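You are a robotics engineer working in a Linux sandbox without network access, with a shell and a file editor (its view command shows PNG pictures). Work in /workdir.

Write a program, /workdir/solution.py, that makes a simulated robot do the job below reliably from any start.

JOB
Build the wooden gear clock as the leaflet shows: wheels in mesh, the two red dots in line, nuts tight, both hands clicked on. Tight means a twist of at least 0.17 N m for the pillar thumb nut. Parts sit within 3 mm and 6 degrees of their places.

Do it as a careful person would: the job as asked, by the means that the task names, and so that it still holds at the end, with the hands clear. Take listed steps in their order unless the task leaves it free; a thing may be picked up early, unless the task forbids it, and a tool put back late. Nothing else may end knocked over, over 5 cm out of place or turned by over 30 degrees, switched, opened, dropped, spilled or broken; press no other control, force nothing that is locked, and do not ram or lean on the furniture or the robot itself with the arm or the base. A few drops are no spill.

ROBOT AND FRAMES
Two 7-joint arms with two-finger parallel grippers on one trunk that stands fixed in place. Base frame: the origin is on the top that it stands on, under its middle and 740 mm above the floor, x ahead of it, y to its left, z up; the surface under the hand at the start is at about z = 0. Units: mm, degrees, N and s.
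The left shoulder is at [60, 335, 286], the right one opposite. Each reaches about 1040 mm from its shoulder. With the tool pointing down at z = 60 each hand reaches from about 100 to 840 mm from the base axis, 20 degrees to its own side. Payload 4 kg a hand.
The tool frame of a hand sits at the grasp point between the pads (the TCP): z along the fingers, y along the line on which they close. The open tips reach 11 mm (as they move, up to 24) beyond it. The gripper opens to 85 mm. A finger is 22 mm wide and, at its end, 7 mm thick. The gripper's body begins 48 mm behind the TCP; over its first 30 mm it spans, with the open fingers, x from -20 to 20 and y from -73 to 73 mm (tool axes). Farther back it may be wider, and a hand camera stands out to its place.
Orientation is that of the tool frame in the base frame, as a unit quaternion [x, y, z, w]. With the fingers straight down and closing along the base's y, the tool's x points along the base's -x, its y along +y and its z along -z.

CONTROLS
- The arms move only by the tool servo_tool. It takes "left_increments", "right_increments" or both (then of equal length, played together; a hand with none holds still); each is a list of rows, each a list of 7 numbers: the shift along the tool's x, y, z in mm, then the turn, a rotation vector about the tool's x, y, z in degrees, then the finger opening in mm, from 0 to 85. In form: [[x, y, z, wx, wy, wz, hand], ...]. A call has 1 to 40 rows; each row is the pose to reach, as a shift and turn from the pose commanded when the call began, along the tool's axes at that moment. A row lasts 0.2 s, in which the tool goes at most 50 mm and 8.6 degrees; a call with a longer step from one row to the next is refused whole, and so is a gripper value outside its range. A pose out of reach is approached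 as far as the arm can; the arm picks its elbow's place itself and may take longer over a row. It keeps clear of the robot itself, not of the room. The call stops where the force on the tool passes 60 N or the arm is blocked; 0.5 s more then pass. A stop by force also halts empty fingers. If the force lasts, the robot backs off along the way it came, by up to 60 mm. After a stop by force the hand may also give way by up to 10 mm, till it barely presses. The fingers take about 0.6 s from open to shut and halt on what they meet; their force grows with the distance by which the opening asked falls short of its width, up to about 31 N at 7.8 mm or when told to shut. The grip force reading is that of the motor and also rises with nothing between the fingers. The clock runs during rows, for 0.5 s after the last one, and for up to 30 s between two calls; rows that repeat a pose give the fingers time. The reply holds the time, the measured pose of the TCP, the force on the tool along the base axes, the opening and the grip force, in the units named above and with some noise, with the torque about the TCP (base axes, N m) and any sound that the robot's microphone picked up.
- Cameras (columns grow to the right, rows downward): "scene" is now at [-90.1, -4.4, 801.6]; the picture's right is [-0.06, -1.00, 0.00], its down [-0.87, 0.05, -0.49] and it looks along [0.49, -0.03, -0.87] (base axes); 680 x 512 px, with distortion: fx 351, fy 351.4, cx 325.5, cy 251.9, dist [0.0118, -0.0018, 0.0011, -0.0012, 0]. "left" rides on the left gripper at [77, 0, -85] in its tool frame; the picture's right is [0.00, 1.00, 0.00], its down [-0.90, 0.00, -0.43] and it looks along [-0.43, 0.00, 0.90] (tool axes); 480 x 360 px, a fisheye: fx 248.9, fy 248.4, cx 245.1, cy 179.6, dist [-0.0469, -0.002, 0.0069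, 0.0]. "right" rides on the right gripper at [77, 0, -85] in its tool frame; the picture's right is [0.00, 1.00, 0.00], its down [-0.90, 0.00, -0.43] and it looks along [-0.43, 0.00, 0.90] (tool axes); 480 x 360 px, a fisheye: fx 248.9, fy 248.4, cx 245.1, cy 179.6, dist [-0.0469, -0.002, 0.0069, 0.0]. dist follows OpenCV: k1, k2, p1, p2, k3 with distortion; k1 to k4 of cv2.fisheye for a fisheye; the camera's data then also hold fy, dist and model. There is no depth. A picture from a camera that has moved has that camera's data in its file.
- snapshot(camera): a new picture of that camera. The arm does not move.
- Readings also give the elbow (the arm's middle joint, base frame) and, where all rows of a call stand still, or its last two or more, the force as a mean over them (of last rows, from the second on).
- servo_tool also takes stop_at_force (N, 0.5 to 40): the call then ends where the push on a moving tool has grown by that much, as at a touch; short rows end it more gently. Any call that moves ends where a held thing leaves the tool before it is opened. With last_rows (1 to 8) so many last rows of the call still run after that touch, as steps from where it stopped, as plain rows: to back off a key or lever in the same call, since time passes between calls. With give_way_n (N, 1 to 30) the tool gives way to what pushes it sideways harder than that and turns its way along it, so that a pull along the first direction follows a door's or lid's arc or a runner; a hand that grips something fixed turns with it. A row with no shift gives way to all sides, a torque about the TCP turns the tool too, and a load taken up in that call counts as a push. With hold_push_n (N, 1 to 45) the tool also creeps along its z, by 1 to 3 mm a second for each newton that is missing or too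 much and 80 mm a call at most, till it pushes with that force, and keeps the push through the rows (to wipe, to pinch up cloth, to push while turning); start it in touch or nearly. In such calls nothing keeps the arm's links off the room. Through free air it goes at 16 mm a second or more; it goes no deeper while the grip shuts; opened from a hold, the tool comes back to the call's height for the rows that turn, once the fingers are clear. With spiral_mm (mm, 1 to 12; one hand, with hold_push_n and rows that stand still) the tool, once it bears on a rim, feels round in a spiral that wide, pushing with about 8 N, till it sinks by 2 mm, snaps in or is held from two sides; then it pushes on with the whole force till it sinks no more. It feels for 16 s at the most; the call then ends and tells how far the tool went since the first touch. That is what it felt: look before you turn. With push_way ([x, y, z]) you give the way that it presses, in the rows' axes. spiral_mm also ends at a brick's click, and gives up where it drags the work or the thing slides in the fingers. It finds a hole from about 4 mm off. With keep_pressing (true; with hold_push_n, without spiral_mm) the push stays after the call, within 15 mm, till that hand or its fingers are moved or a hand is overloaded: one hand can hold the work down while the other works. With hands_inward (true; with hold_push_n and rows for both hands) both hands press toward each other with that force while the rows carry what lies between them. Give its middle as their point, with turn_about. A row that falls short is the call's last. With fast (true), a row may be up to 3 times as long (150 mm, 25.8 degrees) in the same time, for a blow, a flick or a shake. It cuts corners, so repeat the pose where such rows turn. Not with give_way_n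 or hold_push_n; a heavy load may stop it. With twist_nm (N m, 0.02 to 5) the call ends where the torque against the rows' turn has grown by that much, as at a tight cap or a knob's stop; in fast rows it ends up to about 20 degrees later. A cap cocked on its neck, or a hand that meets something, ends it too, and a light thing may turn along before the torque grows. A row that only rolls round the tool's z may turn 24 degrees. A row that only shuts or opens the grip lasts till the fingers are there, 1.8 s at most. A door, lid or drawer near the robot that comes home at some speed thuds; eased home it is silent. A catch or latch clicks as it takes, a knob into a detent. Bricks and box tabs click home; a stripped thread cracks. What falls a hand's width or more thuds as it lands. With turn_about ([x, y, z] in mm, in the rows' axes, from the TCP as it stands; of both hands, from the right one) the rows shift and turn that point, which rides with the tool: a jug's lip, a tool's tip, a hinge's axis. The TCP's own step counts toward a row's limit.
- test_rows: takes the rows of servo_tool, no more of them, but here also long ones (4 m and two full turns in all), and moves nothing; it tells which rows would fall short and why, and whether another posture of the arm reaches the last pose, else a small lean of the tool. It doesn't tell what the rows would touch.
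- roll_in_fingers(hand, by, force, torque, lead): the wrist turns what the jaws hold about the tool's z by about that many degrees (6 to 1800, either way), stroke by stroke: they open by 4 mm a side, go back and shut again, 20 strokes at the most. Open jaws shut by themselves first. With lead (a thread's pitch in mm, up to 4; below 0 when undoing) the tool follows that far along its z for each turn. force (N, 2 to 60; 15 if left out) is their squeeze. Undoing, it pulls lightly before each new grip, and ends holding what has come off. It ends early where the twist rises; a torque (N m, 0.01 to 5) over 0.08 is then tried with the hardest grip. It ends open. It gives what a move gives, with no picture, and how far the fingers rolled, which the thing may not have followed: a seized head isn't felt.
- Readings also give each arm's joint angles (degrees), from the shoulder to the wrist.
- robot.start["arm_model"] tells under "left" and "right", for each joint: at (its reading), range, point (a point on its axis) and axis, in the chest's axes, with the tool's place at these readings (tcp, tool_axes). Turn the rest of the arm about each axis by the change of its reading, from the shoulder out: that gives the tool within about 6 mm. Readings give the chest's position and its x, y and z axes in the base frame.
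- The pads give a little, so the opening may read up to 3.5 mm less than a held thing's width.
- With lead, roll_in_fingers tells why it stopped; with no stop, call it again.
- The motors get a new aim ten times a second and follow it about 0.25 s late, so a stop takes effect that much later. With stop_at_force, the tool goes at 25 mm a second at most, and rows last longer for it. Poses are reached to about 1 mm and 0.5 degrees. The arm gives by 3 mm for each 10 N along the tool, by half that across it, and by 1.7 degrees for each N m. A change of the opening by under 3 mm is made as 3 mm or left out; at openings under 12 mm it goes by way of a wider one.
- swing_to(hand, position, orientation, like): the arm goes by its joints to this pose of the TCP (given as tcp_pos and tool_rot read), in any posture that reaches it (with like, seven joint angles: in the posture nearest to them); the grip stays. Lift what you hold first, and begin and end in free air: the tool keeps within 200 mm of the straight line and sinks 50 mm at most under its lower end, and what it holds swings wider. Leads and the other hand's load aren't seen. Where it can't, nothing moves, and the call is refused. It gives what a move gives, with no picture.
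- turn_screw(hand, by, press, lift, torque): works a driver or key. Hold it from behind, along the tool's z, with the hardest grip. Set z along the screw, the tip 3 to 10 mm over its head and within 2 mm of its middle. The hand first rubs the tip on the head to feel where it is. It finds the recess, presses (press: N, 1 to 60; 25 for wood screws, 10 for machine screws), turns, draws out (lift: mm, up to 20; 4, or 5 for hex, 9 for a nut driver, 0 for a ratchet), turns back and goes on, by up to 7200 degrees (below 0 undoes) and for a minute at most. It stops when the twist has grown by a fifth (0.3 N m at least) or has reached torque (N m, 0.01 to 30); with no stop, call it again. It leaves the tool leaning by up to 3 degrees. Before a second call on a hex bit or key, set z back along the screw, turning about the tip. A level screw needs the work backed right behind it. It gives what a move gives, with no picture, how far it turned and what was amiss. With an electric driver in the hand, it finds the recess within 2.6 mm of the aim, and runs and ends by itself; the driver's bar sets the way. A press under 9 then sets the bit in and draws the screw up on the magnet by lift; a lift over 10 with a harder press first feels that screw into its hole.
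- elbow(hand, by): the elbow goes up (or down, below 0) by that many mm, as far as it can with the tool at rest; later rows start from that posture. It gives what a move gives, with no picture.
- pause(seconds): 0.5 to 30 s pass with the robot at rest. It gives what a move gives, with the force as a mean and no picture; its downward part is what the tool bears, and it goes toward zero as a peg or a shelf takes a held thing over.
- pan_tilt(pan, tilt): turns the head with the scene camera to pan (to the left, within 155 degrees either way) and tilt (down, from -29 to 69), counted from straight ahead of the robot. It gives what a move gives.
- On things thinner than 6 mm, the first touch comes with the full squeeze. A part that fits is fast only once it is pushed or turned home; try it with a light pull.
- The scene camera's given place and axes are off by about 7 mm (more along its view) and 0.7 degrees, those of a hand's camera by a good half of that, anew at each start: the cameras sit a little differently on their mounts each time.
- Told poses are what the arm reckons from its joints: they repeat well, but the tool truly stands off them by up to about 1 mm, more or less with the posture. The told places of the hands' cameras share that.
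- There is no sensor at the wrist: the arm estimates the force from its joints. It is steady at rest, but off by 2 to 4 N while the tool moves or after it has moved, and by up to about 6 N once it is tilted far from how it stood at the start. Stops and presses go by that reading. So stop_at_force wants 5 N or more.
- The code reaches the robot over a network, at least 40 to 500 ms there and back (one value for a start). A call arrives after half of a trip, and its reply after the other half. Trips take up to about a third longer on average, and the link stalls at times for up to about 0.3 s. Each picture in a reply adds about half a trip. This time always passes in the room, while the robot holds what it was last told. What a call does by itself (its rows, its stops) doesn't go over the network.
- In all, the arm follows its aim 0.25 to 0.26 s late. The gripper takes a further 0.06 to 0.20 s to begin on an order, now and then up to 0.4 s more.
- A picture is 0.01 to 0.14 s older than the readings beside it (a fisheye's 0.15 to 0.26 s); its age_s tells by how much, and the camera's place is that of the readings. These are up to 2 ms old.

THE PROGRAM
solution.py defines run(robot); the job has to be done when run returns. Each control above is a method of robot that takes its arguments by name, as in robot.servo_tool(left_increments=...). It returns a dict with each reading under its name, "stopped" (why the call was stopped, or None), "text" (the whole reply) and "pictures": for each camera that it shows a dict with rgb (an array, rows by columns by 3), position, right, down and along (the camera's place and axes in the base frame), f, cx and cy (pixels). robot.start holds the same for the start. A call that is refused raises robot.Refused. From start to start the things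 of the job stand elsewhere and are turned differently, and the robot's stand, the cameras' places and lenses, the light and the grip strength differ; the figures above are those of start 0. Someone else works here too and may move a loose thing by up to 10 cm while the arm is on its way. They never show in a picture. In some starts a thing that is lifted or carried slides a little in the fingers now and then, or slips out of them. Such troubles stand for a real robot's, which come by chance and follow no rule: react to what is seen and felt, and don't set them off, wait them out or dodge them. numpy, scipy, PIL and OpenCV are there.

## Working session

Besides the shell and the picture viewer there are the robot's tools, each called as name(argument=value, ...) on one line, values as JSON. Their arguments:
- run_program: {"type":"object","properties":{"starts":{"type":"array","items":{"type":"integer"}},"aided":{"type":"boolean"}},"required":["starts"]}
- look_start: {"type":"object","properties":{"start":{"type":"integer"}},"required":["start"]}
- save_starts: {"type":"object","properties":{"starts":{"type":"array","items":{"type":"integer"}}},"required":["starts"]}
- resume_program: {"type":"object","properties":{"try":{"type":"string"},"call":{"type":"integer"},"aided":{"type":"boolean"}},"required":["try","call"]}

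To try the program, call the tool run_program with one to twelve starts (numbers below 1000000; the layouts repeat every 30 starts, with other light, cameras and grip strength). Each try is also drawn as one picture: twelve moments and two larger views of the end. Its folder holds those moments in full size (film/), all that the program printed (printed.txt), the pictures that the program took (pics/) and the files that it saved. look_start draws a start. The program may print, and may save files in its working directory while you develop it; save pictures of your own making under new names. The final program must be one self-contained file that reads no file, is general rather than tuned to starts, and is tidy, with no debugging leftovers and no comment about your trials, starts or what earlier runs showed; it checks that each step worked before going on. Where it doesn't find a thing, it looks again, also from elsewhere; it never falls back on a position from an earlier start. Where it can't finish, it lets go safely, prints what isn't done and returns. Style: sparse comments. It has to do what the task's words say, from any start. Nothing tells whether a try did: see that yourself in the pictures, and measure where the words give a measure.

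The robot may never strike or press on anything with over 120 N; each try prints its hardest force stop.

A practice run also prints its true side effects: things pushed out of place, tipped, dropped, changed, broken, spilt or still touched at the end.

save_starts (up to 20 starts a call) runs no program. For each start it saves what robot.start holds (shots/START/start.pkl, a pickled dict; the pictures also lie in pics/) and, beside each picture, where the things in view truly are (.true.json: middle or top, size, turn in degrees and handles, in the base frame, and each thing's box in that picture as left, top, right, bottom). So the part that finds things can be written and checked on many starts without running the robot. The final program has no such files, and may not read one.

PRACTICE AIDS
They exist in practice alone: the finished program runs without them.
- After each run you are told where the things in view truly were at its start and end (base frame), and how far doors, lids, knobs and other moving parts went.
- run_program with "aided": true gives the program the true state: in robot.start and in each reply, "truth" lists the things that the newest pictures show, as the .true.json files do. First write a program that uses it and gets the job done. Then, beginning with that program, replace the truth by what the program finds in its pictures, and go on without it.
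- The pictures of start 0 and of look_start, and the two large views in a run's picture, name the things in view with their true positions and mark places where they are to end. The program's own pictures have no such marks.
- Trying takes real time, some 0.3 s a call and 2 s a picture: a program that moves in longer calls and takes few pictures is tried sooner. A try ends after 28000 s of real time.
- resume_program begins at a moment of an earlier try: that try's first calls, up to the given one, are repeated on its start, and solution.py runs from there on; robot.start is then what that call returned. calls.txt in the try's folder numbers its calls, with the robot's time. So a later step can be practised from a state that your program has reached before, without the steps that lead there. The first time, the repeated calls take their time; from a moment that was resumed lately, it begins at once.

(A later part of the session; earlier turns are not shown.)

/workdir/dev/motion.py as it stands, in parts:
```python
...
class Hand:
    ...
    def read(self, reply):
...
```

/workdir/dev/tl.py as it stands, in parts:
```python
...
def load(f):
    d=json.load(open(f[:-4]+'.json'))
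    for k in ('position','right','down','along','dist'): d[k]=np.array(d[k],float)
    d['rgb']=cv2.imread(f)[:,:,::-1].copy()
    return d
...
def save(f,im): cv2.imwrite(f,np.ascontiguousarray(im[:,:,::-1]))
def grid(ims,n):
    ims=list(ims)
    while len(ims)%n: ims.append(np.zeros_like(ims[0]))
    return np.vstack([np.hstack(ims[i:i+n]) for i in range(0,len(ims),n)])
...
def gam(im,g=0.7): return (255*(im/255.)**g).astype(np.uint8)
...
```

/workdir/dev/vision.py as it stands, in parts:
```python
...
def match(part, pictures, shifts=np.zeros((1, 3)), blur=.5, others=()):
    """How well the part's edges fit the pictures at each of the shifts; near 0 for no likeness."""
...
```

```bash
cd /workdir/dev; cat base.py; for f in e8.py e9.py e10.py e11.py e12.py off.py t1.py t6.py sheet.py; do echo "=== $f"; cat $f; done; ls ../runs; head -c 3000 ../layouts.txt
```

```text
import math
import pickle
import numpy as np
import cv2
from scipy.spatial.transform import Rotation as Rot

DOWN = np.array([[-1., 0, 0], [0, 1, 0], [0, 0, -1]])
CAM = np.array([77., 0, -85])
UP = np.array([0., 0, 1])

def rz(a):
    return Rot.from_euler('z', a, degrees=True).as_matrix()

def down(yaw=0., pitch=0.):
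    return rz(yaw) @ Rot.from_euler('y', -pitch, degrees=True).as_matrix() @ DOWN

def tip(g):
    return math.sqrt(57.15 ** 2 - (g / 2 - 6) ** 2) - 33.15

class Arm:
    def __init__(s, robot, side):
        s.r, s.side = robot, side
        s.yaw = 0.
        s.take(robot.start)
        s.gap = min(85., robot.start[side + '_finger_gap'])
    def take(s, o):
        s.o = o
        s.p = np.array(o[s.side + '_tcp_pos'], float)
        s.R = Rot.from_quat(o[s.side + '_tool_rot']).as_matrix()
        y = math.degrees(math.atan2(-s.R[0, 1], s.R[1, 1]))
        s.yaw += (y - s.yaw + 180) % 360 - 180
        s.pitch = math.degrees(math.atan2((rz(-s.yaw) @ s.R[:, 2])[0], -s.R[2, 2]))
        s.F = np.array(o[s.side + '_ft_force'], float)
        s.T = np.array(o[s.side + '_wrist_torque'], float)
        s.g = o[s.side + '_finger_gap']
    def rows(s, poses, **kw):
        rows = []
        for p, R, g in poses:
            rows.append([*map(float, s.R.T @ (p - s.p)), *map(float, Rot.from_matrix(s.R.T @ R).as_rotvec(degrees=True)), float(g)])
        o = s.r.servo_tool(**{s.side + '_increments': rows}, **kw)
        s.take(o)
        s.gap = poses[-1][2]
        return o
    def go(s, p=None, yaw=None, pitch=None, gap=None, step=40., turn=8., hold=0, **kw):
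        p = s.p.copy() if p is None else np.array(p, float)
        yaw = s.yaw if yaw is None else yaw
        pitch = s.pitch if pitch is None else pitch
        gap = s.gap if gap is None else gap
        while True:
            n = max(1, math.ceil(np.linalg.norm(p - s.p) / step), math.ceil(math.hypot(yaw - s.yaw, pitch - s.pitch) / turn))
            poses = [(s.p + (p - s.p) * k / n, down(s.yaw + (yaw - s.yaw) * k / n, s.pitch + (pitch - s.pitch) * k / n), gap) for k in range(1, n + 1)]
            m = min(n, 20 if abs(yaw - s.yaw) > 160 else 40 - hold)
            o = s.rows(poses[:m] + [poses[m - 1]] * hold * (m == n), **kw)
            if m == n or o['stopped']:
                return o
    def fine(s, p, yaw, pitch, n=3, **kw):
        for i in range(n):
            s.go(p, yaw, pitch, hold=1, **kw)
            e = s.p - p
            print('   fine', i, e.round(2), round(s.yaw - yaw, 2), round(s.pitch - pitch, 2))
            if abs(e).max() < .15 and abs(s.yaw - yaw) < .15: break
    def by(s, d, step=10, hold=0, gap=None, **kw):
        n = max(1, math.ceil(np.linalg.norm(d) / step))
        g = s.gap if gap is None else gap
        return s.rows([(s.p + np.array(d) * min(k, n) / n, s.R, g) for k in range(1, n + 1 + hold)], **kw)
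    def grip(s, g):
        return s.rows([(s.p, s.R, g)])
    def snap(s):
        return s.r.snapshot(camera=s.side)
    def say(s, tag=''):
        extra = [l for l in s.o['text'].split('\n') if not l.startswith(('time', 'left_', 'right_', 'chest', 'head', 'left joints', 'right joints'))]
        print(tag, s.side, s.o['time'], s.p.round(1), 'y%.1f p%.1f' % (s.yaw, s.pitch),
              'F', s.F, 'T', s.T, 'g', s.g, s.o[s.side + '_grasp_force'], 'J', np.round(s.o[s.side + '_joint angles']).astype(int), *extra)
=== e8.py
def tr(R):
    T = R.snap()['truth']
    return [(t['name'][:8], t['centre'], t['yaw']) for t in T if ('nut' in t['name'] and t['centre'][2] > 50) or 'plate' in t['name']]
def run(robot):
    L, R = Arm(robot, 'left'), Arm(robot, 'right')
    R.yaw -= 360
    R.go([365.4, -29.3, 87.5], -180, 0, gap=32); R.say()
    R.grip(0); R.say()
    def roll(a, n, **kw):
        rows = [[0, 0, 0, 0, 0, a * min(k, n) / n, 0] for k in range(1, n + 3)]
        R.take(robot.servo_tool(right_increments=rows, **kw))
        print('yaw %.1f' % R.yaw, 'Tz', R.T[2], 'F', R.F, R.g, tr(R), R.o['stopped'], [l for l in R.o['text'].split('\n') if 'sound' in l or 'hear' in l])
    for i in range(3): roll(-5, 2)
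    for i in range(20): roll(4, 2)
=== e9.py
def tr(R):
    T = R.snap()['truth']
    return [(t['name'][:8], t['centre'], t['yaw']) for t in T if ('nut' in t['name'] and t['centre'][2] > 50) or 'plate' in t['name']]
def run(robot):
    L, R = Arm(robot, 'left'), Arm(robot, 'right')
    R.yaw -= 360
    for tq in (0.05, 0.1, 0.15, 0.2, 0.25, 0.3, 0.35, 0.4, 0.5, 0.6, 0.8):
        o = robot.roll_in_fingers(hand='right', by=90, force=15, torque=tq, lead=1.0)
        R.take(o); print(tq, o['time'], R.p, round(R.yaw), o['fingers rolled'], o['strokes'], o['stopped'], tr(R), [l for l in R.o['text'].split('\n') if 'sound' in l or 'hear' in l])
=== e10.py
def tr(R):
    T = R.snap()['truth']
    return [(t['name'][:8], t['centre'], t['yaw'], t['tilt'], t['foot_top_z']) for t in T if ('pointer' in t['name'] and t['centre'][2] > 50)]
def run(robot):
    L, R = Arm(robot, 'left'), Arm(robot, 'right')
    R.yaw -= 360
    R.by([0, 0, 50])
    for xy, w, ztop, a in (([371.0, -200.2], 30, 77, 55), ([371.0, -251.7], 22, 85, -60)):
        v = pick(R, xy, 20, 20.7, w, -180, 0)
        put(R, v, [304.5, 40.3], ztop, ztop - 5, -184 + a, 0)
        for i in range(1, 9):
            R.take(robot.servo_tool(right_increments=[[0, 0, .75, 0, 0, 0, 0], [0, 0, 1.5, 0, 0, 0, 0]] + [[0, 0, 1.5, 0, 0, 0, 0]] * 2))
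            print(i, (R.p + R.R @ v).round(1), R.F, R.g, tr(R), [l for l in R.o['text'].split('\n')[17:] if not l.startswith(('chest', 'head', 'right', 'left'))])
            if R.F[2] > 30: break
        R.take(robot.servo_tool(right_increments=[[0, 0, -R.F[2] * .3, 0, 0, 0, 0]]))
        drop(R, w); print(tr(R))
    R.go([330, 41, 170], -30); R.snap()
=== e11.py
def view(H, point, dist, pitches=(0, -10, -20, -30, -40, 10), yaws=None, ray=-12., via=140):
    a = math.radians(25.5 + ray)
    off = CAMERA_PLACE + dist * np.array([-math.sin(a), 0, math.cos(a)])
    c = list(H.postures(np.array(point, float), off, pitches, yaws))
    if not c:
        print('none', point); return
    pos, yaw, pitch = min(c, key=lambda q: abs(q[1] - H.yaw) + 6 * abs(q[2]))
    try:
        H.travel(pos, yaw, pitch, via=via)
    except Trouble as e:
        print(e, yaw, pitch, H.pos, H.joints, H.stopped)
    H.robot.snapshot(camera=H.side)

def run(robot):
    import json
    T = robot.start['truth']; json.dump(T, open('truth.json', 'w'))
    g = lambda n: [np.array(t['centre']) for t in T if t['name'] == n]
    L, R = Hand(robot, 'left'), Hand(robot, 'right')
    c = g('walnut back plate')[0]; c[2] = 31
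    for H, O in ((L, R), (R, L)):
        O.travel(np.array([330., O.sign * 470, 300]), O.sign * 70, 0)
        az = bearing(c - H.shoulder)
        for rel, pitch, d in ((45, 0, 290), (45, -24, 215), (125, 0, 205), (205, 0, 205), (125, 12, 230)):
            view(H, c, d, [pitch], [az + H.sign * rel])
        if H is L:
            view(H, (g('minute wheel')[0] + g('cannon pinion')[0]) / 2, 300)
            names = ['cannon pinion', 'hour wheel', 'minute wheel', 'brass arbor pin']
        else:
            view(H, g('chapter ring')[0], 250)
            view(H, g('chapter ring')[0] - [165, 40, 0], 280)
            names = ['ring pillar', 'pillar thumb nut']
        for n in names:
            for p in g(n)[-2:]:
                view(H, p, 175, ray=0., via=110)
=== e12.py
def run(robot):
    T = robot.start['truth']
    L, R = Hand(robot, 'left'), Hand(robot, 'right')
    for H in (L, R):
        H.shift(UP * (380 - H.pos[2]))
        like = [H.sign * 0 + (20 if H is L else -20), 5, 0, 105, 0, 70, 110]
        try:
            o = robot.swing_to(hand=H.side, position=[330, H.sign * 470, 380], orientation=Rotation.from_matrix(tool_axes(H.sign * 90)).as_quat().tolist(), like=[H.sign * 25, 5, 0, 95, 0, 80, 115])
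            H.read(o); H.aim = H.pos, H.axes
            print(H.side, o['time'], H.pos, H.joints, H.yaw, o[H.side + '_elbow'])
        except robot.Refused as e:
            print('refused', e)
    nuts = [np.array(t['centre']) for t in T if 'nut' in t['name']]
    p = min(nuts, key=lambda q: apart(q, R.shoulder)); p[2] = 3
    print('nut', p, R.shoulder, bearing(p - R.shoulder))
    first = True
    for H in (R, L):
      for pitch in (-50, -40, -30, -20, 10, 20, 30, 40):
        line = ''
        for pos, yaw, _ in H.postures(p, np.array([0, 0, 23.]), [pitch], np.arange(0, 360, 20)):
            poses = H.route(pos, yaw, pitch, 150)
            poses = poses[::-1][::2][::-1]
            start, axes = H.aim
            rows = [[*map(float, axes.T @ (q - start)), *map(float, turn_vector(axes.T @ r)), 40.] for q, r in poses]
            try:
                o = robot.test_rows(**{H.side + '_increments': rows})
            except robot.Refused as e:
                line += f' [{yaw:.0f} refused {e}]'; continue
            if first:
                print([k for k in o]); print(o['text']); first = False
            extra = [l for l in o['text'].splitlines() if not l.startswith(('left_', 'right_', 'time', 'chest', 'head'))]
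            line += f'\n   [{yaw - bearing(p - H.shoulder):.0f} n{len(rows)} ' + ' '.join(extra)[:200] + ']'
        print(H.side, pitch, line)
=== off.py
# offline helpers on top of the solution's modules
import glob, json, os, pickle, types
exec(open('/workdir/dev/head.py').read()); exec(open('/workdir/dev/shapes.py').read()); exec(open('/workdir/dev/motion.py').read()); exec(open('/workdir/dev/vision.py').read())
from tl import load, save, grid, gam
class FH:
    def __init__(s, side): s.side = side; s.mount = np.zeros(6)
def camtool(run, side):
    s = int(run.split('start')[1]) % 30
    d = load(f'{run}/pics/000_{side}.png'); st = pickle.load(open(f'/workdir/shots/{s}/start.pkl', 'rb'))
    p = Picture(d); P = np.array(st[side + '_tcp_pos']); A = Rotation.from_quat(st[side + '_tool_rot']).as_matrix()
    return A.T @ (p.told[0] - P), A.T @ p.told[1]
CT = np.array([[0, 1, 0], [-.9026, 0, -.4305], [-.4305, 0, .9026]]).T
def pic(f, hand, gap=85.):
    d = load(f); p = Picture(d); A = p.told[1] @ CT.T
    hand.pos, hand.axes, hand.gap = p.told[0] - A @ CAMERA_PLACE, A, gap
    p = Picture(d, hand); p.name = f.split('/')[-1][:-4]; return p
def pics(run, hand, gap=85.):
    return [pic(f, hand, gap) for f in sorted(glob.glob(f'/workdir/runs/{run}/pics/*_{hand.side}.png'), key=lambda f: int(f.split('/')[-1].split('_')[0]))[1:]]
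def overlay(p, parts, centre=None, half=40, zoom=4, others=(), g=.8, draw=True):
    c = p.project(parts[0].middle if centre is None else centre) if half else np.array([240, 180])
    hx, hy = (half, half) if half else (240, 180)
    M = np.array([[zoom, 0, zoom * (hx - c[0])], [0, zoom, zoom * (hy - c[1])]], float)
    im = cv2.warpAffine(gam(p.rgb, g), M, (int(2 * hx * zoom), int(2 * hy * zoom)), flags=cv2.INTER_CUBIC)
    for q in parts if draw else []:
        pts = p.trace(q, [o for o in list(parts) + list(others) if o is not q])[0]
        for u, v in p.project(pts) @ M[:, :2].T + M[:, 2]:
            if 0 <= v < im.shape[0] - 1 and 0 <= u < im.shape[1] - 1: im[int(round(v)), int(round(u))] = (0, 255, 255) if zoom < 3 else (0, 0, 255)
            if zoom >= 3: cv2.circle(im, (int(round(u)), int(round(v))), 1, (0, 80, 255), -1)
    return np.ascontiguousarray(im[::-1, ::-1])
def truth(run, name): return [t for t in json.load(open(f'/workdir/runs/{run}/truth.json')) if t['name'] == name]
np.set_printoptions(precision=2, suppress=True, linewidth=170)
=== t1.py
from off import *
import time
MS={}; ims=[]
for run in sorted(os.path.basename(d) for d in glob.glob('../runs/015_*')):
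  for side in ('left','right'):
    H=FH(side); P=pics(run,H)[:5]; t=truth(run,'walnut back plate')[0]; t0=time.time()
    sp=seat_camera(P[0]); m0=H.mount.copy()
    pl=upright(PLATE,[t['centre'][0]+9,t['centre'][1]-12,0])
    pl=slide(pl,P[:1],30,3); pl=refine(pl,P[:1],[5,5,8,0,0,0],reaches=(6,4,2)); s0=pl.score
    pl,red=turned_to_dot(pl,P[:1],66,31)
    pl=refine(pl,P[:1],[5,5,8,1,1,4],reaches=(4,3,2))
    pl=refine(pl,P,[5,5,5,.5,.5,3],reaches=(7,5,3,2,1.5,1.5),mount_slack=MOUNT_SLACK)
    print(run,side,'%.2f %.2f'%(sp,s0),pl.pos-[*t['centre'][:2],0],'spin %.1f tilt %.2f'%(wrap(pl.spin-t['yaw']-90),pl.tilt),H.mount,m0-H.mount,np.array([match(pl,[p])[0] for p in P]),'%.1fs'%(time.time()-t0))
    MS[run,side]=H.mount,pl.pos,pl.axes
pickle.dump(MS,open('ms.pkl','wb'))
=== t6.py
from off import *
import sys,time
MS=pickle.load(open('ms.pkl','rb'))
NM={'cannon':(CANNON,'cannon pinion'),'pin':(PIN,'brass arbor pin'),'minute':(MINUTE_WHEEL,'minute wheel'),'hour':(HOUR_WHEEL,'hour wheel'),'pillar':(PILLAR,'ring pillar'),'nut':(NUT,'pillar thumb nut'),'short':(SHORT_HAND,'short black pointer'),'long':(LONG_HAND,'long black pointer'),'ring':(RING,'chapter ring')}
for key in sys.argv[1:]:
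  sh,name=NM[key]; side='left' if key in('cannon','pin','minute','hour') else 'right'
  for (run,sd),(m,pp,pa) in MS.items():
    if sd!=side: continue
    H=FH(side); H.mount=m; P=pics(run,H); P=[P[0],P[4],P[5],P[6]]; t0=time.time(); T=truth(run,name)
    K=detect(sh,P,len(T),[Part(PLATE,pp,pa)]); out=''
    for f in K[:len(T)+2]:
        d=min(T,key=lambda t:apart(t['centre'],f.middle)); e=np.linalg.norm(f.middle-d['centre'])
        ok=e<(5 if key not in('short','long') else 36)
        out+=' | %s%.2f'%('*' if ok else '',f.score)+(' e%.1f tl%.0f/%d'%(e,f.tilt,d['tilt'])+(' sp%.1f'%wrap(f.spin-d['yaw']-90,sh.period) if sh.period else '') if ok else ' %s tl%.0f'%(f.middle.round().astype(int),f.tilt))
    print(key,run[9:],'%.1fs'%(time.time()-t0),out)
=== sheet.py
import sys
from tl import *
run,side,a,b,n=sys.argv[1],sys.argv[2],int(sys.argv[3]),int(sys.argv[4]),int(sys.argv[5])
crop=len(sys.argv)>6
d=glob.glob(f'../runs/{run}_*')[0]
fs=[f for f in sorted(glob.glob(f'{d}/pics/*.png'),key=lambda f:int(f.split('/')[-1].split('_')[0])) if (side=='any' or side in f) and 'scene' not in f and a<=int(f.split('/')[-1].split('_')[0])<=b]
ims=[]
for f in fs:
    im=gam(load(f)['rgb'][::-1,::-1],.8)
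    if crop: im=cv2.resize(im[50:250,135:335],None,fx=1.6,fy=1.6,interpolation=cv2.INTER_CUBIC)
    im=np.ascontiguousarray(im); cv2.putText(im,f.split('/')[-1][:-4],(5,14),0,.5,(255,255,0)); ims.append(im)
save('../v/a.png',grid(ims,n))
002_start1
004_start0
005_start0
006_start0
007_start0
008_start0
009_start0
010_start0
011_start0
012_start0
013_start0
014_start0
015_start1
015_start15
015_start20
015_start25
015_start4
015_start5
016_start13
016_start24
--- 0 [427.9, 168.2, 304.4] [415.7, -196.1, 322.5] [-3.6, 60.5] [0.1, 0.0, 285.8]
    walnut back plate [304.0, 41.0, 35.0] [224.0, 224.0, 70.0] -94.0 0 [0.0, 70.0]
    brass arbor pin [290.0, 259.0, 30.0] [18.0, 18.0, 36.0] 39.0 0 [12.0, 48.0]
    cannon pinion [392.0, 240.0, 44.0] [35.0, 34.0, 52.0] -91.0 0 [18.0, 70.0]
    minute wheel [282.0, 352.0, 30.0] [95.0, 95.0, 20.0] -91.0 0 [20.0, 40.0]
    hour wheel [404.0, 349.0, 38.0] [101.0, 101.0, 35.0] -91.0 0 [20.0, 55.0]
    chapter ring [403.0, -225.0, 23.0] [210.0, 210.0, 6.0] -90.0 0 [20.0, 26.0]
    ring pillar [221.0, -156.0, 24.0] [17.0, 17.0, 24.0] 38.0 0 [12.0, 36.0]
    ring pillar [248.0, -205.0, 27.0] [17.0, 17.0, 24.0] -90.0 0 [15.0, 39.0]
    ring pillar [248.0, -285.0, 27.0] [17.0, 17.0, 24.0] -90.0 0 [15.0, 39.0]
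    pillar thumb nut [265.0, -170.0, 18.0] [22.0, 22.0, 11.0] 178.0 0 [12.0, 23.0]
    pillar thumb nut [248.0, -245.0, 21.0] [22.0, 22.0, 11.0] -90.0 0 [15.0, 26.0]
    pillar thumb nut [237.0, -373.0, 6.0] [22.0, 22.0, 11.0] 92.0 0 [0.0, 11.0]
    short black pointer [388.0, -199.0, 23.0] [31.0, 82.0, 6.0] -90.0 0 [20.0, 26.0]
    long black pointer [404.0, -251.0, 23.0] [21.0, 106.0, 6.0] -90.0 0 [20.0, 26.0]
    gear clock leaflet [593.0, 129.0, 133.0] [420.0, 193.0, 265.0] -88.0 0 [0.0, 265.0]
    chapter ring board [363.0, -225.0, 12.0] [240.0, 290.0, 24.0] -90.0 0 [0.0, 24.0]
--- 1 [449.3, 98.9, 278.2] [459.3, -290.4, 292.8] [-3.0, 60.6] [0.0, -0.0, 286.0]
    walnut back plate [319.0, -16.0, 35.0] [224.0, 224.0, 70.0] -95.0 0 [0.0, 70.0]
    brass arbor pin [245.0, 248.0, 30.0] [18.0, 18.0, 36.0] -62.0 0 [12.0, 48.0]
    cannon pinion [389.0, 191.0, 44.0] [35.0, 34.0, 52.0] -98.0 0 [18.0, 70.0]
    minute wheel [294.0, 317.0, 30.0] [95.0, 95.0, 20.0] -98.0 0 [20.0, 40.0]
    hour wheel [415.0, 299.0, 38.0] [101.0, 101.0, 35.0] -98.0 0 [20.0, 55.0]
    chapter ring [403.0, -275.0, 23.0] [210.0, 210.0, 6.0] -90.0 0 [20.0, 26.0]
    ring pillar [248.0, -175.0, 27.0] [17.0, 17.0, 24.0] -90.0 0 [15.0, 39.0]
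    ring pillar [248.0, -255.0, 27.0] [17.0, 17.0, 24.0] -90.0 0 [15.0, 39.0]
    ring pillar [248.0, -335.0, 27.0] [17.0, 17.0, 24.0] -90.0 0 [15.0, 39.0]
    pillar thumb nut [248.0, -215.0, 21.0] [22.0, 22.0, 11.0] -90.0 0 [15.0, 26.0]
    pillar thumb nut [248.0, -295.0, 21.0] [22.0, 22.0, 11.0] -90.0 0 [15.0, 26.0]
    pillar thumb nut [221.0, -409.0, 10.0] [22.0, 22.0, 11.0] 176.0 90 [-4.0, 25.0]
    short black pointer [388.0, -249.0, 23.0] [31.0, 82.0, 6.0] -90.0 0 [20.0, 26.0]
    long black pointer [404.0, -301.0, 23.0] [21.0, 106.0, 6.0] -90.0 0 [20.0, 26.0]
    gear clock leaflet [626.0, 5.0, 133.0] [420.0, 193.0, 265.0] -88.0 0 [0.0, 265.0]
    chapter ring board [363.0, -275.0, 12.0] [240.0, 290.0, 24.0] -90.0 0 [0.0, 24.0]
--- 2 [504.5, 373.5, 307.2] [367.3, -81.2, 350.1] [1.5, 63.3] [-0.0, -0.1, 285.8]
    walnut back plate [272.0, 102.0, 35.0] [224.0, 224.0, 70.0] -86.0 0 [0.0, 70.0]
    brass arbor pin [306.0, 302.0, 30.0] [18.0, 18.0, 36.0] -17
```

View /workdir/start0/pics/000_scene.png

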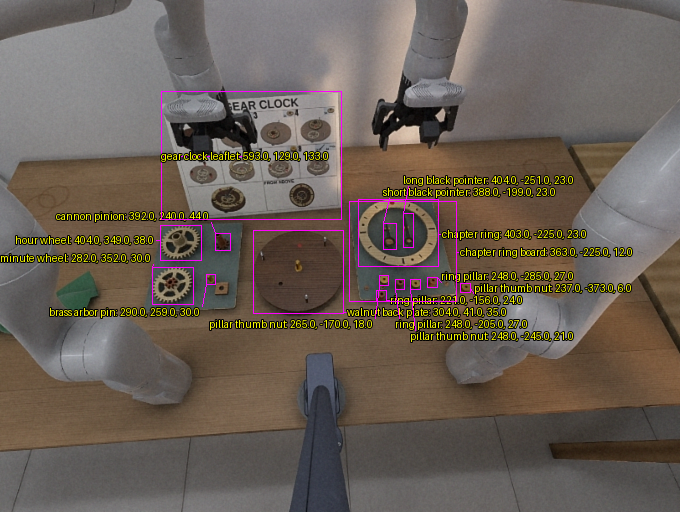

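```bash
cd /workdir/dev; for f in e4.py e5.py e6.py e7.py pp.py; do echo "=== $f"; cat $f; done; python3 - <<'E'
import re
L=open('../layouts.txt').read().split('--- ')[1:]
for b in L:
    ls=b.strip().split('\n'); n=ls[0].split()[0]; out=n.rjust(2)
    for l in ls[1:]:
        m=re.match(r'\s*(.*?) \[(.*?)\] \[(.*?)\] (\S+) (\S+) \[(.*?)\]',l)
        name=m[1]; c=[int(float(x)) for x in m[2].split(',')]; tilt=int(float(m[5])); foot=int(float(m[6].split(',')[0]))
        key={'walnut back plate':'PL','brass arbor pin':'pin','cannon pinion':'can','minute wheel':'mw','hour wheel':'hw','chapter ring':'ring','ring pillar':'p','pillar thumb nut':'n','gear clock leaflet':'LF'}.get(name)
        if key: out+=f' {key}({c[0]},{c[1]}'+(f',z{foot}' if key in('pin','p','n','can','mw','hw') else '')+(f',T{tilt}' if tilt>2 and key!='LF' else '')+(f',y{int(float(m[4]))}' if key in('PL',) else '')+')'
    print(out)
E
```

```text
=== e4.py
def pick(A, xy, zfoot, ztip, w, yaw, pitch, g=0):
    R = down(yaw, pitch)
    low = np.array([*xy, ztip + 11 * abs(math.sin(math.radians(pitch)))])
    p = low - R[:, 2] * tip(w)
    A.go([*A.p[:2], max(A.p[2], 150)])
    A.go([*p[:2], 150], yaw, pitch, gap=w + 12)
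    A.fine(p + [0, 0, 35], yaw, pitch); A.snap()
    A.fine(p, yaw, pitch, step=10); A.say('at'); A.snap()
    A.grip(g); A.say('grip')
    v = A.R.T @ (np.array([*xy, zfoot]) - A.p); v[1] = 0
    A.snap()
    A.by([0, 0, 25], 5); A.say('lift')
    A.go([*A.p[:2], 150]); A.snap()
    return v

def put(A, v, xy, ztop, zseat, yaw, pitch):
    p = np.array([*xy, ztop + 3]) - down(yaw, pitch) @ v
    A.go([*p[:2], max(150, p[2] + 10)], yaw, pitch)
    A.fine(p, yaw, pitch, step=15); A.say('hover'); A.snap()
    A.by([0, 0, -8], 1, stop_at_force=6); A.say('in')
    z = (A.p + A.R @ v)[2]
    if not A.o['stopped']:
        A.by([0, 0, zseat - z - 3], 1.5, stop_at_force=6); A.say('seat')
    print('foot', (A.p + A.R @ v).round(1)); A.snap()

def drop(A, w):
    A.grip(w + 10); A.say('open'); A.by([0, 0, 45], 10); A.snap()

def run(robot):
    L, R = Arm(robot, 'left'), Arm(robot, 'right')
    R.go([400, -350, 320])
    print(robot.test_rows(left_increments=[[0, 0, 100, 0, 0, 0, 85], [300, 160, 250, 0, 0, 0, 85]])['text'])
    v = pick(L, [393.5, 240.7], 18, 50, 15.5, 45, 0)
    put(L, v, [306.05, 42.13], 67, 33, 45, 0); drop(L, 16)
    v = pick(L, [291.5, 260.2], 12, 30, 9, 45, 0)
    put(L, v, [266.7, 87.5], 31, 23, 0, 0); drop(L, 9)
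    v = pick(L, [283.6, 352.5], 20, 29, 29, 25, -8)
    put(L, v, [266.7, 87.5], 59, 33, 0, -8)
=== e5.py
def run(robot):
    L, R = Arm(robot, 'left'), Arm(robot, 'right')
    L.gap = 0
    drop(L, 29)
    v = pick(L, [405.5, 350.3], 20, 33, 25, 45, 0)
    put(L, v, [306.05, 42.13], 85, 42, 45, 0); drop(L, 25)
    L.go([350, 200, 200])
    p0 = L.p.copy()
    for i in range(4):
        L.take(robot.pause(seconds=1)); print('rest', (L.p - p0).round(1), round(L.yaw, 2))
    for d in ([.2, 0, 0], [-.2, 0, 0], [0, 0, -1]):
        out = []
        for i in range(8):
            L.by(d); out.append((L.p - p0).round(1).tolist())
        print(d, out)
    L.go([400, 350, 300], 0)
    R.go([330, 41, 150], 0); R.snap()
    R.go([330, 20, 150], -45); R.snap()
    R.go([304, 20, 150], -90); R.snap()
    R.go([304, 41, 150], -150); R.snap()
=== e6.py
def run(robot):
    L, R = Arm(robot, 'left'), Arm(robot, 'right')
    R.yaw = -150
    R.go([304, -100, 150], -20)
    for xy, z, yaw, pitch, s in (([220.65, -157.07], 12, 10, -5, 2), ([247.72, -205.73], 15, 0, -6, 1), ([247.7, -285.98], 15, -15, -13, 0)):
        v = pick(R, xy, z, z + 9, 17, yaw, pitch)
        put(R, v, S[s], 70, 31, -10, pitch); drop(R, 17)
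    k = 105
    at = lambda c, a: np.array(c) + 92.25 * np.array([math.cos(math.radians(a)), math.sin(math.radians(a))])
    v = pick(R, at([402.85, -225.65], -k), 20, 16, 24, 90 - k, 0)
    put(R, v, at([304.57, 40.26], -k - 3.9), 70, 55, 90 - k - 3.9, 0); drop(R, 24)
    v = pick(R, [264.77, -170.97], 12, 14.5, 22, 0, 0)
    put(R, v, S[0], 70, 62, 0, 0)
=== e7.py
def run(robot):
    L, R = Arm(robot, 'left'), Arm(robot, 'right')
    R.gap = 0
    for i in range(8):
        o = robot.roll_in_fingers(hand='right', by=360, force=15, torque=0.25, lead=1.0)
        R.take(o); R.say('roll'); print([k for k in o if k not in robot.start], o['stopped'])
        R.snap()
        print([t for t in R.snap()['truth'] if 'nut' in t['name'] and t['centre'][2] > 50])
        if o['stopped'] or 'tight' in o['text'] or 'twist' in o['text']: break
=== pp.py
def pick(A, xy, zfoot, ztip, w, yaw, pitch, g=0):
    R = down(yaw, pitch)
    low = np.array([*xy, ztip + 11 * abs(math.sin(math.radians(pitch)))])
    p = low - R[:, 2] * tip(w)
    A.go([*A.p[:2], max(A.p[2], 125)])
    A.go([*p[:2], 125], yaw, pitch, gap=w + 10)
    A.go(p + [0, 0, 35], yaw, pitch)
    A.go(p, yaw, pitch, step=8, hold=1); A.say('at'); print(p.round(1)); A.snap()
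    A.grip(g); A.say('grip')
    v = A.R.T @ (np.array([*xy, zfoot]) - A.p); v[1] = 0
    A.by([0, 0, 25], 5)
    A.go([*A.p[:2], 135]); A.snap()
    return v

def put(A, v, xy, ztop, zseat, yaw, pitch, f=6):
    p = np.array([*xy, ztop + 3]) - down(yaw, pitch) @ v
    A.go([*p[:2], max(135, p[2] + 10)], yaw, pitch)
    A.go(p, yaw, pitch, step=10); A.go(p, yaw, pitch); A.say('hover'); print((A.p - p).round(1)); A.snap()
    A.by([0, 0, zseat - ztop - 6], 1.5, stop_at_force=f); A.say('seat')
    print('foot', (A.p + A.R @ v).round(1)); A.snap()

def drop(A, w):
    A.grip(w + 8); A.by([0, 0, 45], 10); A.snap()
S = [[365.47, -29.37], [213.83, 22.33], [334.42, 127.81]]
 0 PL(304,41,y-94) pin(290,259,z12) can(392,240,z18) mw(282,352,z20) hw(404,349,z20) ring(403,-225) p(221,-156,z12) p(248,-205,z15) p(248,-285,z15) n(265,-170,z12) n(248,-245,z15) n(237,-373,z0) LF(593,129)
 1 PL(319,-16,y-95) pin(245,248,z12) can(389,191,z18) mw(294,317,z20) hw(415,299,z20) ring(403,-275) p(248,-175,z15) p(248,-255,z15) p(248,-335,z15) n(248,-215,z15) n(248,-295,z15) n(221,-409,z-4,T90) LF(626,5)
 2 PL(272,102,y-86) pin(306,302,z12) can(349,306,z18) mw(225,401,z20) hw(346,416,z20) ring(339,-165) p(179,-74,z15) p(183,-154,z15) p(188,-234,z15) n(181,-114,z15) n(186,-194,z15) n(227,-345,z0) LF(567,94)
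 3 PL(303,-15,y-89) pin(362,169,z12) can(402,168,z18) mw(291,279,z20) hw(413,278,z20) ring(403,-275) p(248,-175,z15) p(229,-253,z12) p(233,-335,z12,T11) n(248,-215,z15) n(272,-298,z12) n(240,-429,z0) LF(623,-27)
 4 PL(269,-46,y-96) pin(268,116,z6,T99) can(344,141,z18) mw(231,250,z20) hw(353,251,z20) ring(336,-323) p(180,-224,z15) p(181,-304,z15) p(182,-384,z15) n(181,-264,z15) n(181,-344,z15) n(179,-482,z0) LF(568,-62)
 5 PL(315,-58,y-1) pin(345,144,z12) can(390,131,z18) mw(280,243,z20) hw(402,241,z20) ring(403,-325) p(248,-225,z15) p(219,-391,z12) p(266,-379,z12) n(248,-265,z15) n(248,-345,z15) n(204,-499,z0) LF(600,41)
 6 PL(331,-65,y-90) pin(275,144,z12) can(404,130,z18) mw(286,233,z20) hw(408,240,z20) ring(403,-325) p(248,-225,z15) p(248,-305,z15) p(248,-385,z15) n(248,-265,z15) n(248,-345,z15) n(286,-476,z0) LF(618,-60)
 7 PL(323,-16,y-89) pin(223,183,z12) can(393,180,z18) mw(281,290,z20) hw(403,290,z20) ring(403,-275) p(248,-175,z15) p(248,-255,z15) p(273,-339,z12) n(248,-215,z15) n(248,-295,z15) n(199,-369,z0) LF(618,-10)
 8 PL(237,-51,y-98) pin(215,130,z14) can(340,138,z18) mw(231,250,z20) hw(353,248,z20) ring(353,-325) p(198,-225,z15) p(225,-283,z12) p(174,-391,z12) n(208,-406,z12) n(198,-345,z15) n(242,-457,z0) LF(577,-64)
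 9 PL(291,81,y-85) pin(249,300,z12) can(408,302,z18) mw(274,385,z20) hw(393,411,z20) ring(403,-175) p(248,-75,z15) p(248,-155,z15) p(248,-235,z15) n(229,-112,z12) n(248,-195,z15) n(192,-265,z0) LF(620,107)
10 PL(333,-10,y-90) pin(337,157,z12) can(393,180,z18) mw(281,290,z20) hw(403,290,z20) ring(403,-275) p(248,-175,z15) p(248,-255,z15) p(248,-335,z15) n(248,-215,z15) n(248,-295,z15) n(169,-366,z0) LF(621,36)
11 PL(323,82,y-89) pin(313,262,z12) can(409,289,z18) mw(287,388,z20) hw(408,400,z20) ring(403,-175) p(248,-75,z15) p(268,-151,z12) p(248,-235,z15) n(248,-115,z15) n(248,-195,z15) n(189,-248,z0)
12 PL(277,-45,y-97) pin(294,128,z12) can(343,150,z18) mw(229,259,z20) hw(351,260,z20) ring(353,-325) p(198,-225,z15) p(178,-303,z12) p(195,-402,z12) n(218,-306,z12) n(198,-345,z15) n(199,-497,z0) LF(580,-124)
13 PL(283,40,y-90) pin(266,216,z12) can(357,222,z18) mw(245,332,z20) hw(367,332,z20) ring(353,-225) p(198,-125,z15) p(198,-205,z15) p(176,-304,z12) n(198,-165,z15) n(198,-245,z15) n(142,-358,z0) LF(577,47)
14 PL(274,-46,y-85) pin(173,134,z12) can(344,146,z18) mw(233,258,z20) hw(355,256,z20) ring(353,-325) p(198,-225,z15) p(198,-305,z15) p(198,-385,z15) n(198,-265,z15) n(198,-345,z15) n(212,-436,z12) LF(575,-68)
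15 PL(260,85,y-84) pin(177,254,z-7,T127) can(355,296,z18) mw(230,392,z20) hw(351,406,z20) ring(353,-175) p(198,-75,z15) p(198,-155,z15) p(198,-235,z15) n(198,-115,z15) n(198,-195,z15) n(214,-350,z0) LF(575,107)
16 PL(259,-63,y-88) pin(283,133,z12) can(342,132,z18) mw(254,262,z20) hw(374,238,z20) ring(353,-325) p(198,-225,z15) p(198,-305,z15) p(221,-385,z12) n(198,-265,z15) n(198,-345,z15) n(263,-472,z0) LF(570,-56)
17 PL(289,89,y-3) pin(241,273,z12) can(405,295,z18) mw(283,393,z20) hw(404,405,z20) ring(394,-167) p(266,-74,z12) p(239,-146,z15) p(266,-227,z12) n(240,-106,z15) n(218,-191,z12) n(179,-257,z0) LF(631,126)
18 PL(265,-64,y-91) pin(294,110,z12) can(343,120,z18) mw(227,226,z20) hw(349,230,z20) ring(341,-325) p(184,-228,z15) p(186,-308,z15) p(188,-388,z15) n(185,-268,z15) n(172,-353,z11,T9) n(135,-497,z0) LF(568,-155)
19 PL(262,-60,y-92) pin(177,150,z12) can(350,148,z18) mw(233,252,z20) hw(354,258,z20) ring(353,-325) p(198,-225,z15) p(198,-305,z15) p(198,-403,z12) n(198,-265,z15) n(182,-362,z12) n(251,-499,z0) LF(574,-32)
20 PL(334,44,y-86) pin(264,269,z6,T99) can(399,231,z18) mw(287,340,z20) hw(409,341,z20) ring(391,-230) p(242,-122,z15) p(238,-202,z15) p(232,-299,z12) n(240,-162,z15) n(235,-242,z15) n(150,-329,z0) LF(617,123)
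21 PL(310,-8,y-86) pin(262,174,z12) can(415,191,z18) mw(298,295,z20) hw(420,301,z20) ring(403,-275) p(248,-175,z15) p(248,-255,z15) p(229,-358,z12) n(248,-215,z15) n(248,-295,z15) n(252,-411,z0) LF(633,-94)
22 PL(333,-10,y-90) pin(323,160,z12) can(387,173,z18) mw(287,294,z20) hw(408,282,z20) ring(403,-275) p(248,-175,z15) p(248,-255,z15) p(219,-353,z12) n(248,-215,z15) n(248,-295,z15) n(267,-411,z0) LF(628,-28)
23 PL(234,-11,y-92) pin(219,174,z14) can(344,175,z18) mw(240,293,z20) hw(362,284,z20) ring(330,-287) p(185,-173,z15) p(206,-262,z12) p(170,-332,z15) n(181,-213,z15) n(174,-293,z15) n(123,-403,z0) LF(577,13)
24 PL(333,-10,y-90) pin(364,208,z12) can(408,186,z18) mw(290,290,z20) hw(412,297,z20) ring(403,-275) p(248,-175,z15) p(248,-255,z15) p(248,-335,z15) n(248,-215,z15) n(248,-295,z15) n(266,-451,z0) LF(626,-23)
25 PL(216,-90,y92) pin(227,146,z12) can(342,106,z18) mw(241,226,z20) hw(363,215,z20) ring(353,-375) p(198,-275,z15) p(198,-355,z15) p(198,-435,z15) n(198,-315,z15) n(198,-395,z15) n(146,-440,z0) LF(572,-140)
26 PL(320,-2,y-93) pin(313,200,z12) can(393,185,z18) mw(278,292,z20) hw(400,295,z20) ring(388,-277) p(232,-179,z15) p(233,-259,z15) p(234,-339,z15) n(232,-219,z15) n(234,-299,z15) n(245,-450,z0) LF(618,110)
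27 PL(333,-60,y-90) pin(277,137,z12) can(406,125,z18) mw(288,230,z20) hw(410,236,z20) ring(403,-325) p(248,-225,z15) p(233,-301,z12) p(248,-385,z15) n(248,-265,z15) n(248,-345,z15) n(242,-500,z0) LF(628,-111)
28 PL(329,-97,y-90) pin(336,106,z12) can(399,92,z18) mw(292,208,z20) hw(414,202,z20) ring(403,-375) p(248,-275,z15) p(248,-355,z15) p(248,-435,z15) n(248,-315,z15) n(248,-395,z15) n(333,-516,z0) LF(630,-91)
29 PL(308,-6,y-80) pin(310,180,z12) can(395,188,z18) mw(289,304,z20) hw(411,298,z20) ring(400,-284) p(248,-180,z15) p(246,-259,z15) p(243,-339,z15) n(247,-220,z15) n(244,-299,z15) n(221,-386,z12) LF(621,11)
```

```bash
cd /workdir/dev; cat tl.py; python3 sheet.py 015_start4 left 1 12 4 2>&1 | tail -1; ls ../runs/015_start4 ../runs/015_start4/pics | head -60; ls ../start0 ../start0/pics
```

```text
import json, glob, pickle, numpy as np, cv2
def load(f):
    d=json.load(open(f[:-4]+'.json'))
    for k in ('position','right','down','along','dist'): d[k]=np.array(d[k],float)
    d['rgb']=cv2.imread(f)[:,:,::-1].copy()
    return d
def axes(c): return np.array([c['right'],c['down'],c['along']])
def proj(c,P):
    q=(np.asarray(P,float)-c['position'])@axes(c).T
    x,y,z=q[...,0],q[...,1],q[...,2]
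    k=c['dist']
    if c['model']=='fisheye':
        r=np.hypot(x,y)+1e-9; t=np.arctan2(r,z); t2=t*t
        s=t*(1+t2*(k[0]+t2*(k[1]+t2*(k[2]+t2*k[3]))))/r
        u,v=x*s,y*s
    else:
        x,y=x/z,y/z; r2=x*x+y*y; s=1+r2*(k[0]+r2*(k[1]+r2*k[4]))
        u=x*s+2*k[2]*x*y+k[3]*(r2+2*x*x); v=y*s+k[2]*(r2+2*y*y)+2*k[3]*x*y
    return np.stack([c['f']*u+c['cx'],c['fy']*v+c['cy']],-1)
def ray(c,uv):
    K=np.array([[c['f'],0,c['cx']],[0,c['fy'],c['cy']],[0,0,1]])
    p=np.array(uv,float).reshape(-1,1,2)
    n=(cv2.fisheye.undistortPoints(p,K,c['dist']) if c['model']=='fisheye' else cv2.undistortPoints(p,K,c['dist'])).reshape(-1,2)
    d=np.c_[n,np.ones(len(n))]@axes(c)
    return d/np.linalg.norm(d,axis=1,keepdims=True)
def tri(obs):
    A=np.zeros((3,3));b=np.zeros(3)
    for c,uv in obs:
        d=ray(c,uv)[0];M=np.eye(3)-np.outer(d,d);A+=M;b+=M@c['position']
    return np.linalg.solve(A,b)
def warp(c,o,ex,ey,w,h,res,interp=cv2.INTER_CUBIC):
    u,v=np.meshgrid(np.arange(int(w*res))/res,np.arange(int(h*res))/res)
    m=proj(c,np.array(o)+u[...,None]*np.array(ex)+v[...,None]*np.array(ey)).astype(np.float32)
    return cv2.remap(c['rgb'],m[...,0],m[...,1],interp)
def top(c,x,y,z,half,res):
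    return warp(c,[x+half,y+half,z],[0,-1,0],[-1,0,0],2*half,2*half,res)
def save(f,im): cv2.imwrite(f,np.ascontiguousarray(im[:,:,::-1]))
def grid(ims,n):
    ims=list(ims)
    while len(ims)%n: ims.append(np.zeros_like(ims[0]))
    return np.vstack([np.hstack(ims[i:i+n]) for i in range(0,len(ims),n)])
from scipy.spatial.transform import Rotation as Rot
def corr(c,x):
    A=axes(c); u,_,vt=np.linalg.svd(A); A=u@vt
    d=dict(c); d['position']=c['position']+A.T@x[:3]
    d['right'],d['down'],d['along']=Rot.from_rotvec(np.radians(x[3:6])).as_matrix()@A
    return d
def side(c,P,w,h,res):
    # vertical plane through P facing the camera
    d=np.array(P,float)-c['position']; d[2]=0; d/=np.linalg.norm(d); ex=np.cross(d,[0,0,1])
    return warp(c,np.array(P)-ex*w/2+np.array([0,0,h/2]),ex,[0,0,-1],w,h,res)
def facing(c,P,w,res):
    d=np.array(P,float)-c['position']; d/=np.linalg.norm(d); ex=np.cross(d,[0,0,1]); ex/=np.linalg.norm(ex); ey=np.cross(d,ex)
    return warp(c,np.array(P)-ex*w/2-ey*w/2,ex,ey,w,w,res)
def gam(im,g=0.7): return (255*(im/255.)**g).astype(np.uint8)
def best(C,P,n,minel=0,maxel=90):
    o=[]
    for c in C:
        d=np.array(P,float)-c['position']; uv=proj(c,P)
        el=np.degrees(np.arcsin(-d[2]/np.linalg.norm(d)))
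        if minel<=el<=maxel and 25<uv[0]<455 and 20<uv[1]<215 and np.hypot(*(uv-[245,180]))<215: o.append((np.linalg.norm(d),el,c))
    o.sort(key=lambda t:t[0]); return [t[2] for t in o[:n]]
IndexError: list index out of range
../runs/015_start4:
calls.txt
film
film.png
pics
printed.txt
solution.py
truth.json

../runs/015_start4/pics:
000_left.json
000_left.png
000_right.json
000_right.png
000_scene.json
000_scene.png
005_left.json
005_left.png
007_left.json
007_left.png
010_left.json
010_left.png
012_left.json
012_left.png
015_left.json
015_left.png
017_left.json
017_left.png
020_left.json
020_left.png
022_left.json
022_left.png
024_left.json
024_left.png
027_left.json
027_left.png
031_right.json
031_right.png
033_right.json
033_right.png
036_right.json
036_right.png
038_right.json
038_right.png
041_right.json
041_right.png
043_right.json
043_right.png
046_right.json
046_right.png
048_right.json
048_right.png
050_right.json
050_right.png
053_right.json
053_right.png
055_right.json
055_right.png
../start0:
pics

../start0/pics:
000_left.json
000_left.png
000_right.json
000_right.png
000_scene.json
000_scene.png
```

```bash
cd /workdir/dev; cat > sheet.py <<'E'
import sys
from tl import *
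run,side,a,b,n=sys.argv[1],sys.argv[2],int(sys.argv[3]),int(sys.argv[4]),int(sys.argv[5])
crop=len(sys.argv)>6
d=glob.glob(f'../runs/{run}*')[0]
fs=[f for f in sorted(glob.glob(f'{d}/pics/*.png'),key=lambda f:int(f.split('/')[-1].split('_')[0])) if (side=='any' or side in f) and 'scene' not in f and a<=int(f.split('/')[-1].split('_')[0])<=b]
ims=[]
for f in fs:
    im=gam(load(f)['rgb'][::-1,::-1],.8)
    if crop: im=cv2.resize(im[50:250,135:335],None,fx=1.6,fy=1.6,interpolation=cv2.INTER_CUBIC)
    im=np.ascontiguousarray(im); cv2.putText(im,f.split('/')[-1][:-4],(5,14),0,.5,(255,255,0)); ims.append(im)
save('../v/a.png',grid(ims,n))
E
python3 sheet.py 008 any 1 400 5 c; cat ../runs/008*/printed.txt | cut -c1-170 | head -70
```

```text
left hand would fall short: row 2 (row 2: joint 4 at its end (1 is at the shoulder); short by 144.0 mm and 0.0 degrees; no clear posture reaches the last pose from here)
   fine 0 [ 0.9   0.2  -0.37] -0.08 -0.34
   fine 1 [-0.1   0.2  -0.27] -0.08 0.04
   fine 2 [-0.1   0.2   0.83] -0.08 0.04
   fine 0 [ 0.2  -0.2  -0.17] 0.18 0.27
   fine 1 [ 0.2  -0.3  -0.27] 0.18 -0.02
   fine 2 [-0.2   0.6   0.13] -0.23 -0.09
at left 11.8 [393.3 241.3  74.1] y44.8 p-0.1 F [0.  0.4 0.2] T [-0.29  0.    0.07] g 27.6 0.0 J [  4  28 -14 124  13  29 107]
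grip left 13.1 [393.6 241.1  74.5] y44.8 p0.0 F [-0.4  1.   0.3] T [-0.39 -0.08  0.07] g 14.7 30.5 J [  4  28 -14 124  13  29 107]
lift left 15.0 [393.  241.   99.1] y44.8 p0.0 F [ 0.5  1.5 -1.4] T [-0.35  0.11  0.01] g 14.7 30.6 J [  2  25 -16 122  12  34 108]
   fine 0 [-0.11  0.41  0.3 ] -0.08 0.15
   fine 1 [ 0.89  0.21 -0.  ] -0.08 0.15
   fine 2 [-0.41 -0.49 -0.6 ] 0.39 -0.19
hover left 21.8 [305.9  41.9 125.9] y45.4 p-0.2 F [-0.6  0.9  0.4] T [-0.24 -0.07  0.01] g 14.7 30.5 J [ 34  26 -20 114  13  42  73]
in left 24.3 [306.   42.3 121.3] y45.4 p-0.2 F [-0.4  1.3 -1. ] T [-0.27 -0.09 -0.05] g 14.7 30.9 J [ 34  26 -20 115  13  41  72] stopped in row 8 (left hand): the force 
foot [305.7  41.8  64.8]
open left 25.6 [306.   42.3 121.2] y45.4 p-0.2 F [-0.5  1.5 -1. ] T [-0.31 -0.1  -0.05] g 26.1 0.0 J [ 34  26 -20 115  13  41  72]
   fine 0 [-0.3  -0.2   0.42] 0.03 0.0
   fine 1 [0.6  0.   0.22] 0.18 0.0
   fine 2 [ 0.   -0.1  -0.28] 0.18 0.0
   fine 0 [-0.4   0.1   0.02] -0.33 0.04
   fine 1 [ 0.4   0.2  -0.08] 0.18 0.04
   fine 2 [ 0.4   0.2  -0.08] 0.18 0.04
at left 37.9 [291.9 260.4  53.9] y45.2 p0.0 F [ 0.   1.  -1.3] T [-0.37  0.02 -0.07] g 21.3 0.0 J [  9  25  -9 143  17  14 101]
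grip left 39.2 [292.  260.4  53.9] y44.7 p0.0 F [-0.8  1.2 -0.4] T [-0.4 -0.1 -0.1] g 9.9 31.1 J [  9  25 -10 143  17  14 101]
lift left 41.1 [291.8 260.2  79.1] y44.7 p0.0 F [-1.1  1.8 -2.4] T [-0.38 -0.17 -0.08] g 9.9 31.0 J [  5  20 -14 141  14  21 104]
   fine 0 [ 0.07  1.   -0.3 ] -0.11 -0.0
   fine 1 [ 0.17 -0.1   1.1 ] -0.11 -0.0
   fine 2 [ 0.17  0.   -0.3 ] -0.11 -0.0
hover left 48.3 [267.4  87.5  75.6] y-0.1 p-0.0 F [-0.3  0.2 -1. ] T [-0.08 -0.07  0.04] g 9.9 30.8 J [ 30  28 -26 128  25  29 105]
in left 50.9 [266.8  86.9  67.1] y-0.1 p-0.0 F [ 0.1 -0.3  0.2] T [-0.19  0.    0.12] g 9.9 30.4 J [ 31  29 -25 128  26  28 104]
seat left 52.4 [267.  87.  65.] y-0.1 p-0.0 F [ 0.5 -0.7  1.2] T [0.   0.06 0.07] g 9.9 30.8 J [ 31  30 -24 128  27  27 104] stopped in row 4 (left hand): the force on th
foot [266.5  87.1  23.1]
open left 53.7 [267.   86.9  64.9] y-0.1 p-0.0 F [ 0.5 -0.8  0.8] T [0.04 0.04 0.07] g 18.9 0.0 J [ 31  30 -24 128  27  27 104]
   fine 0 [-0.15 -0.77  0.03] -0.12 0.06
   fine 1 [ 0.85  0.23 -0.17] -0.12 0.06
   fine 2 [-0.35  0.33 -0.47] -0.09 -0.26
   fine 0 [-0.55 -0.17  0.33] -0.09 -0.26
   fine 1 [ 0.35 -0.17  0.43] -0.12 0.06
   fine 2 [ 0.15 -0.27 -0.57] 0.37 0.48
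at left 66.1 [286.7 353.6  53.1] y25.4 p-7.5 F [0.1 0.  0. ] T [-0.17  0.01  0.04] g 40.8 0.1 J [-20  27 -14 138  11  23 151]
grip left 67.4 [286.8 353.6  53. ] y25.4 p-7.5 F [0.1 0.3 0. ] T [-0.21  0.02  0.05] g 29.1 30.8 J [-20  27 -14 138  11  22 151]
lift left 69.3 [286.7 353.9  78.1] y25.4 p-7.5 F [-2.   2.  -1.4] T [-0.43 -0.33  0.04] g 29.1 30.6 J [-23  22 -17 137   9  29 153]
   fine 0 [-0.04 -0.1  -0.67] -0.12 -0.15
   fine 1 [0.36 0.3  0.43] -0.12 -0.02
   fine 2 [-0.94  0.1  -0.27] 0.34 -0.15
hover left 76.7 [269.4  87.6  94.7] y0.3 p-8.1 F [ 1.   0.5 -0.6] T [-0.32  0.02  0.02] g 29.1 30.9 J [ 20  30 -32 121  14  40 119]
in left 79.2 [269.9  87.5  86.5] y0.3 p-8.0 F [0.8 1.1 0. ] T [-0.37  0.    0.07] g 29.1 31.2 J [ 21  31 -31 121  15  38 118]
seat left 83.2 [270.5  87.   65.6] y0.3 p-8.1 F [-0.9  1.7  1.7] T [-0.39 -0.13  0.05] g 29.1 30.8 J [ 22  34 -29 122  17  34 117] stopped in row 16 (left hand): the forc
foot [266.8  87.1  32.6]
```

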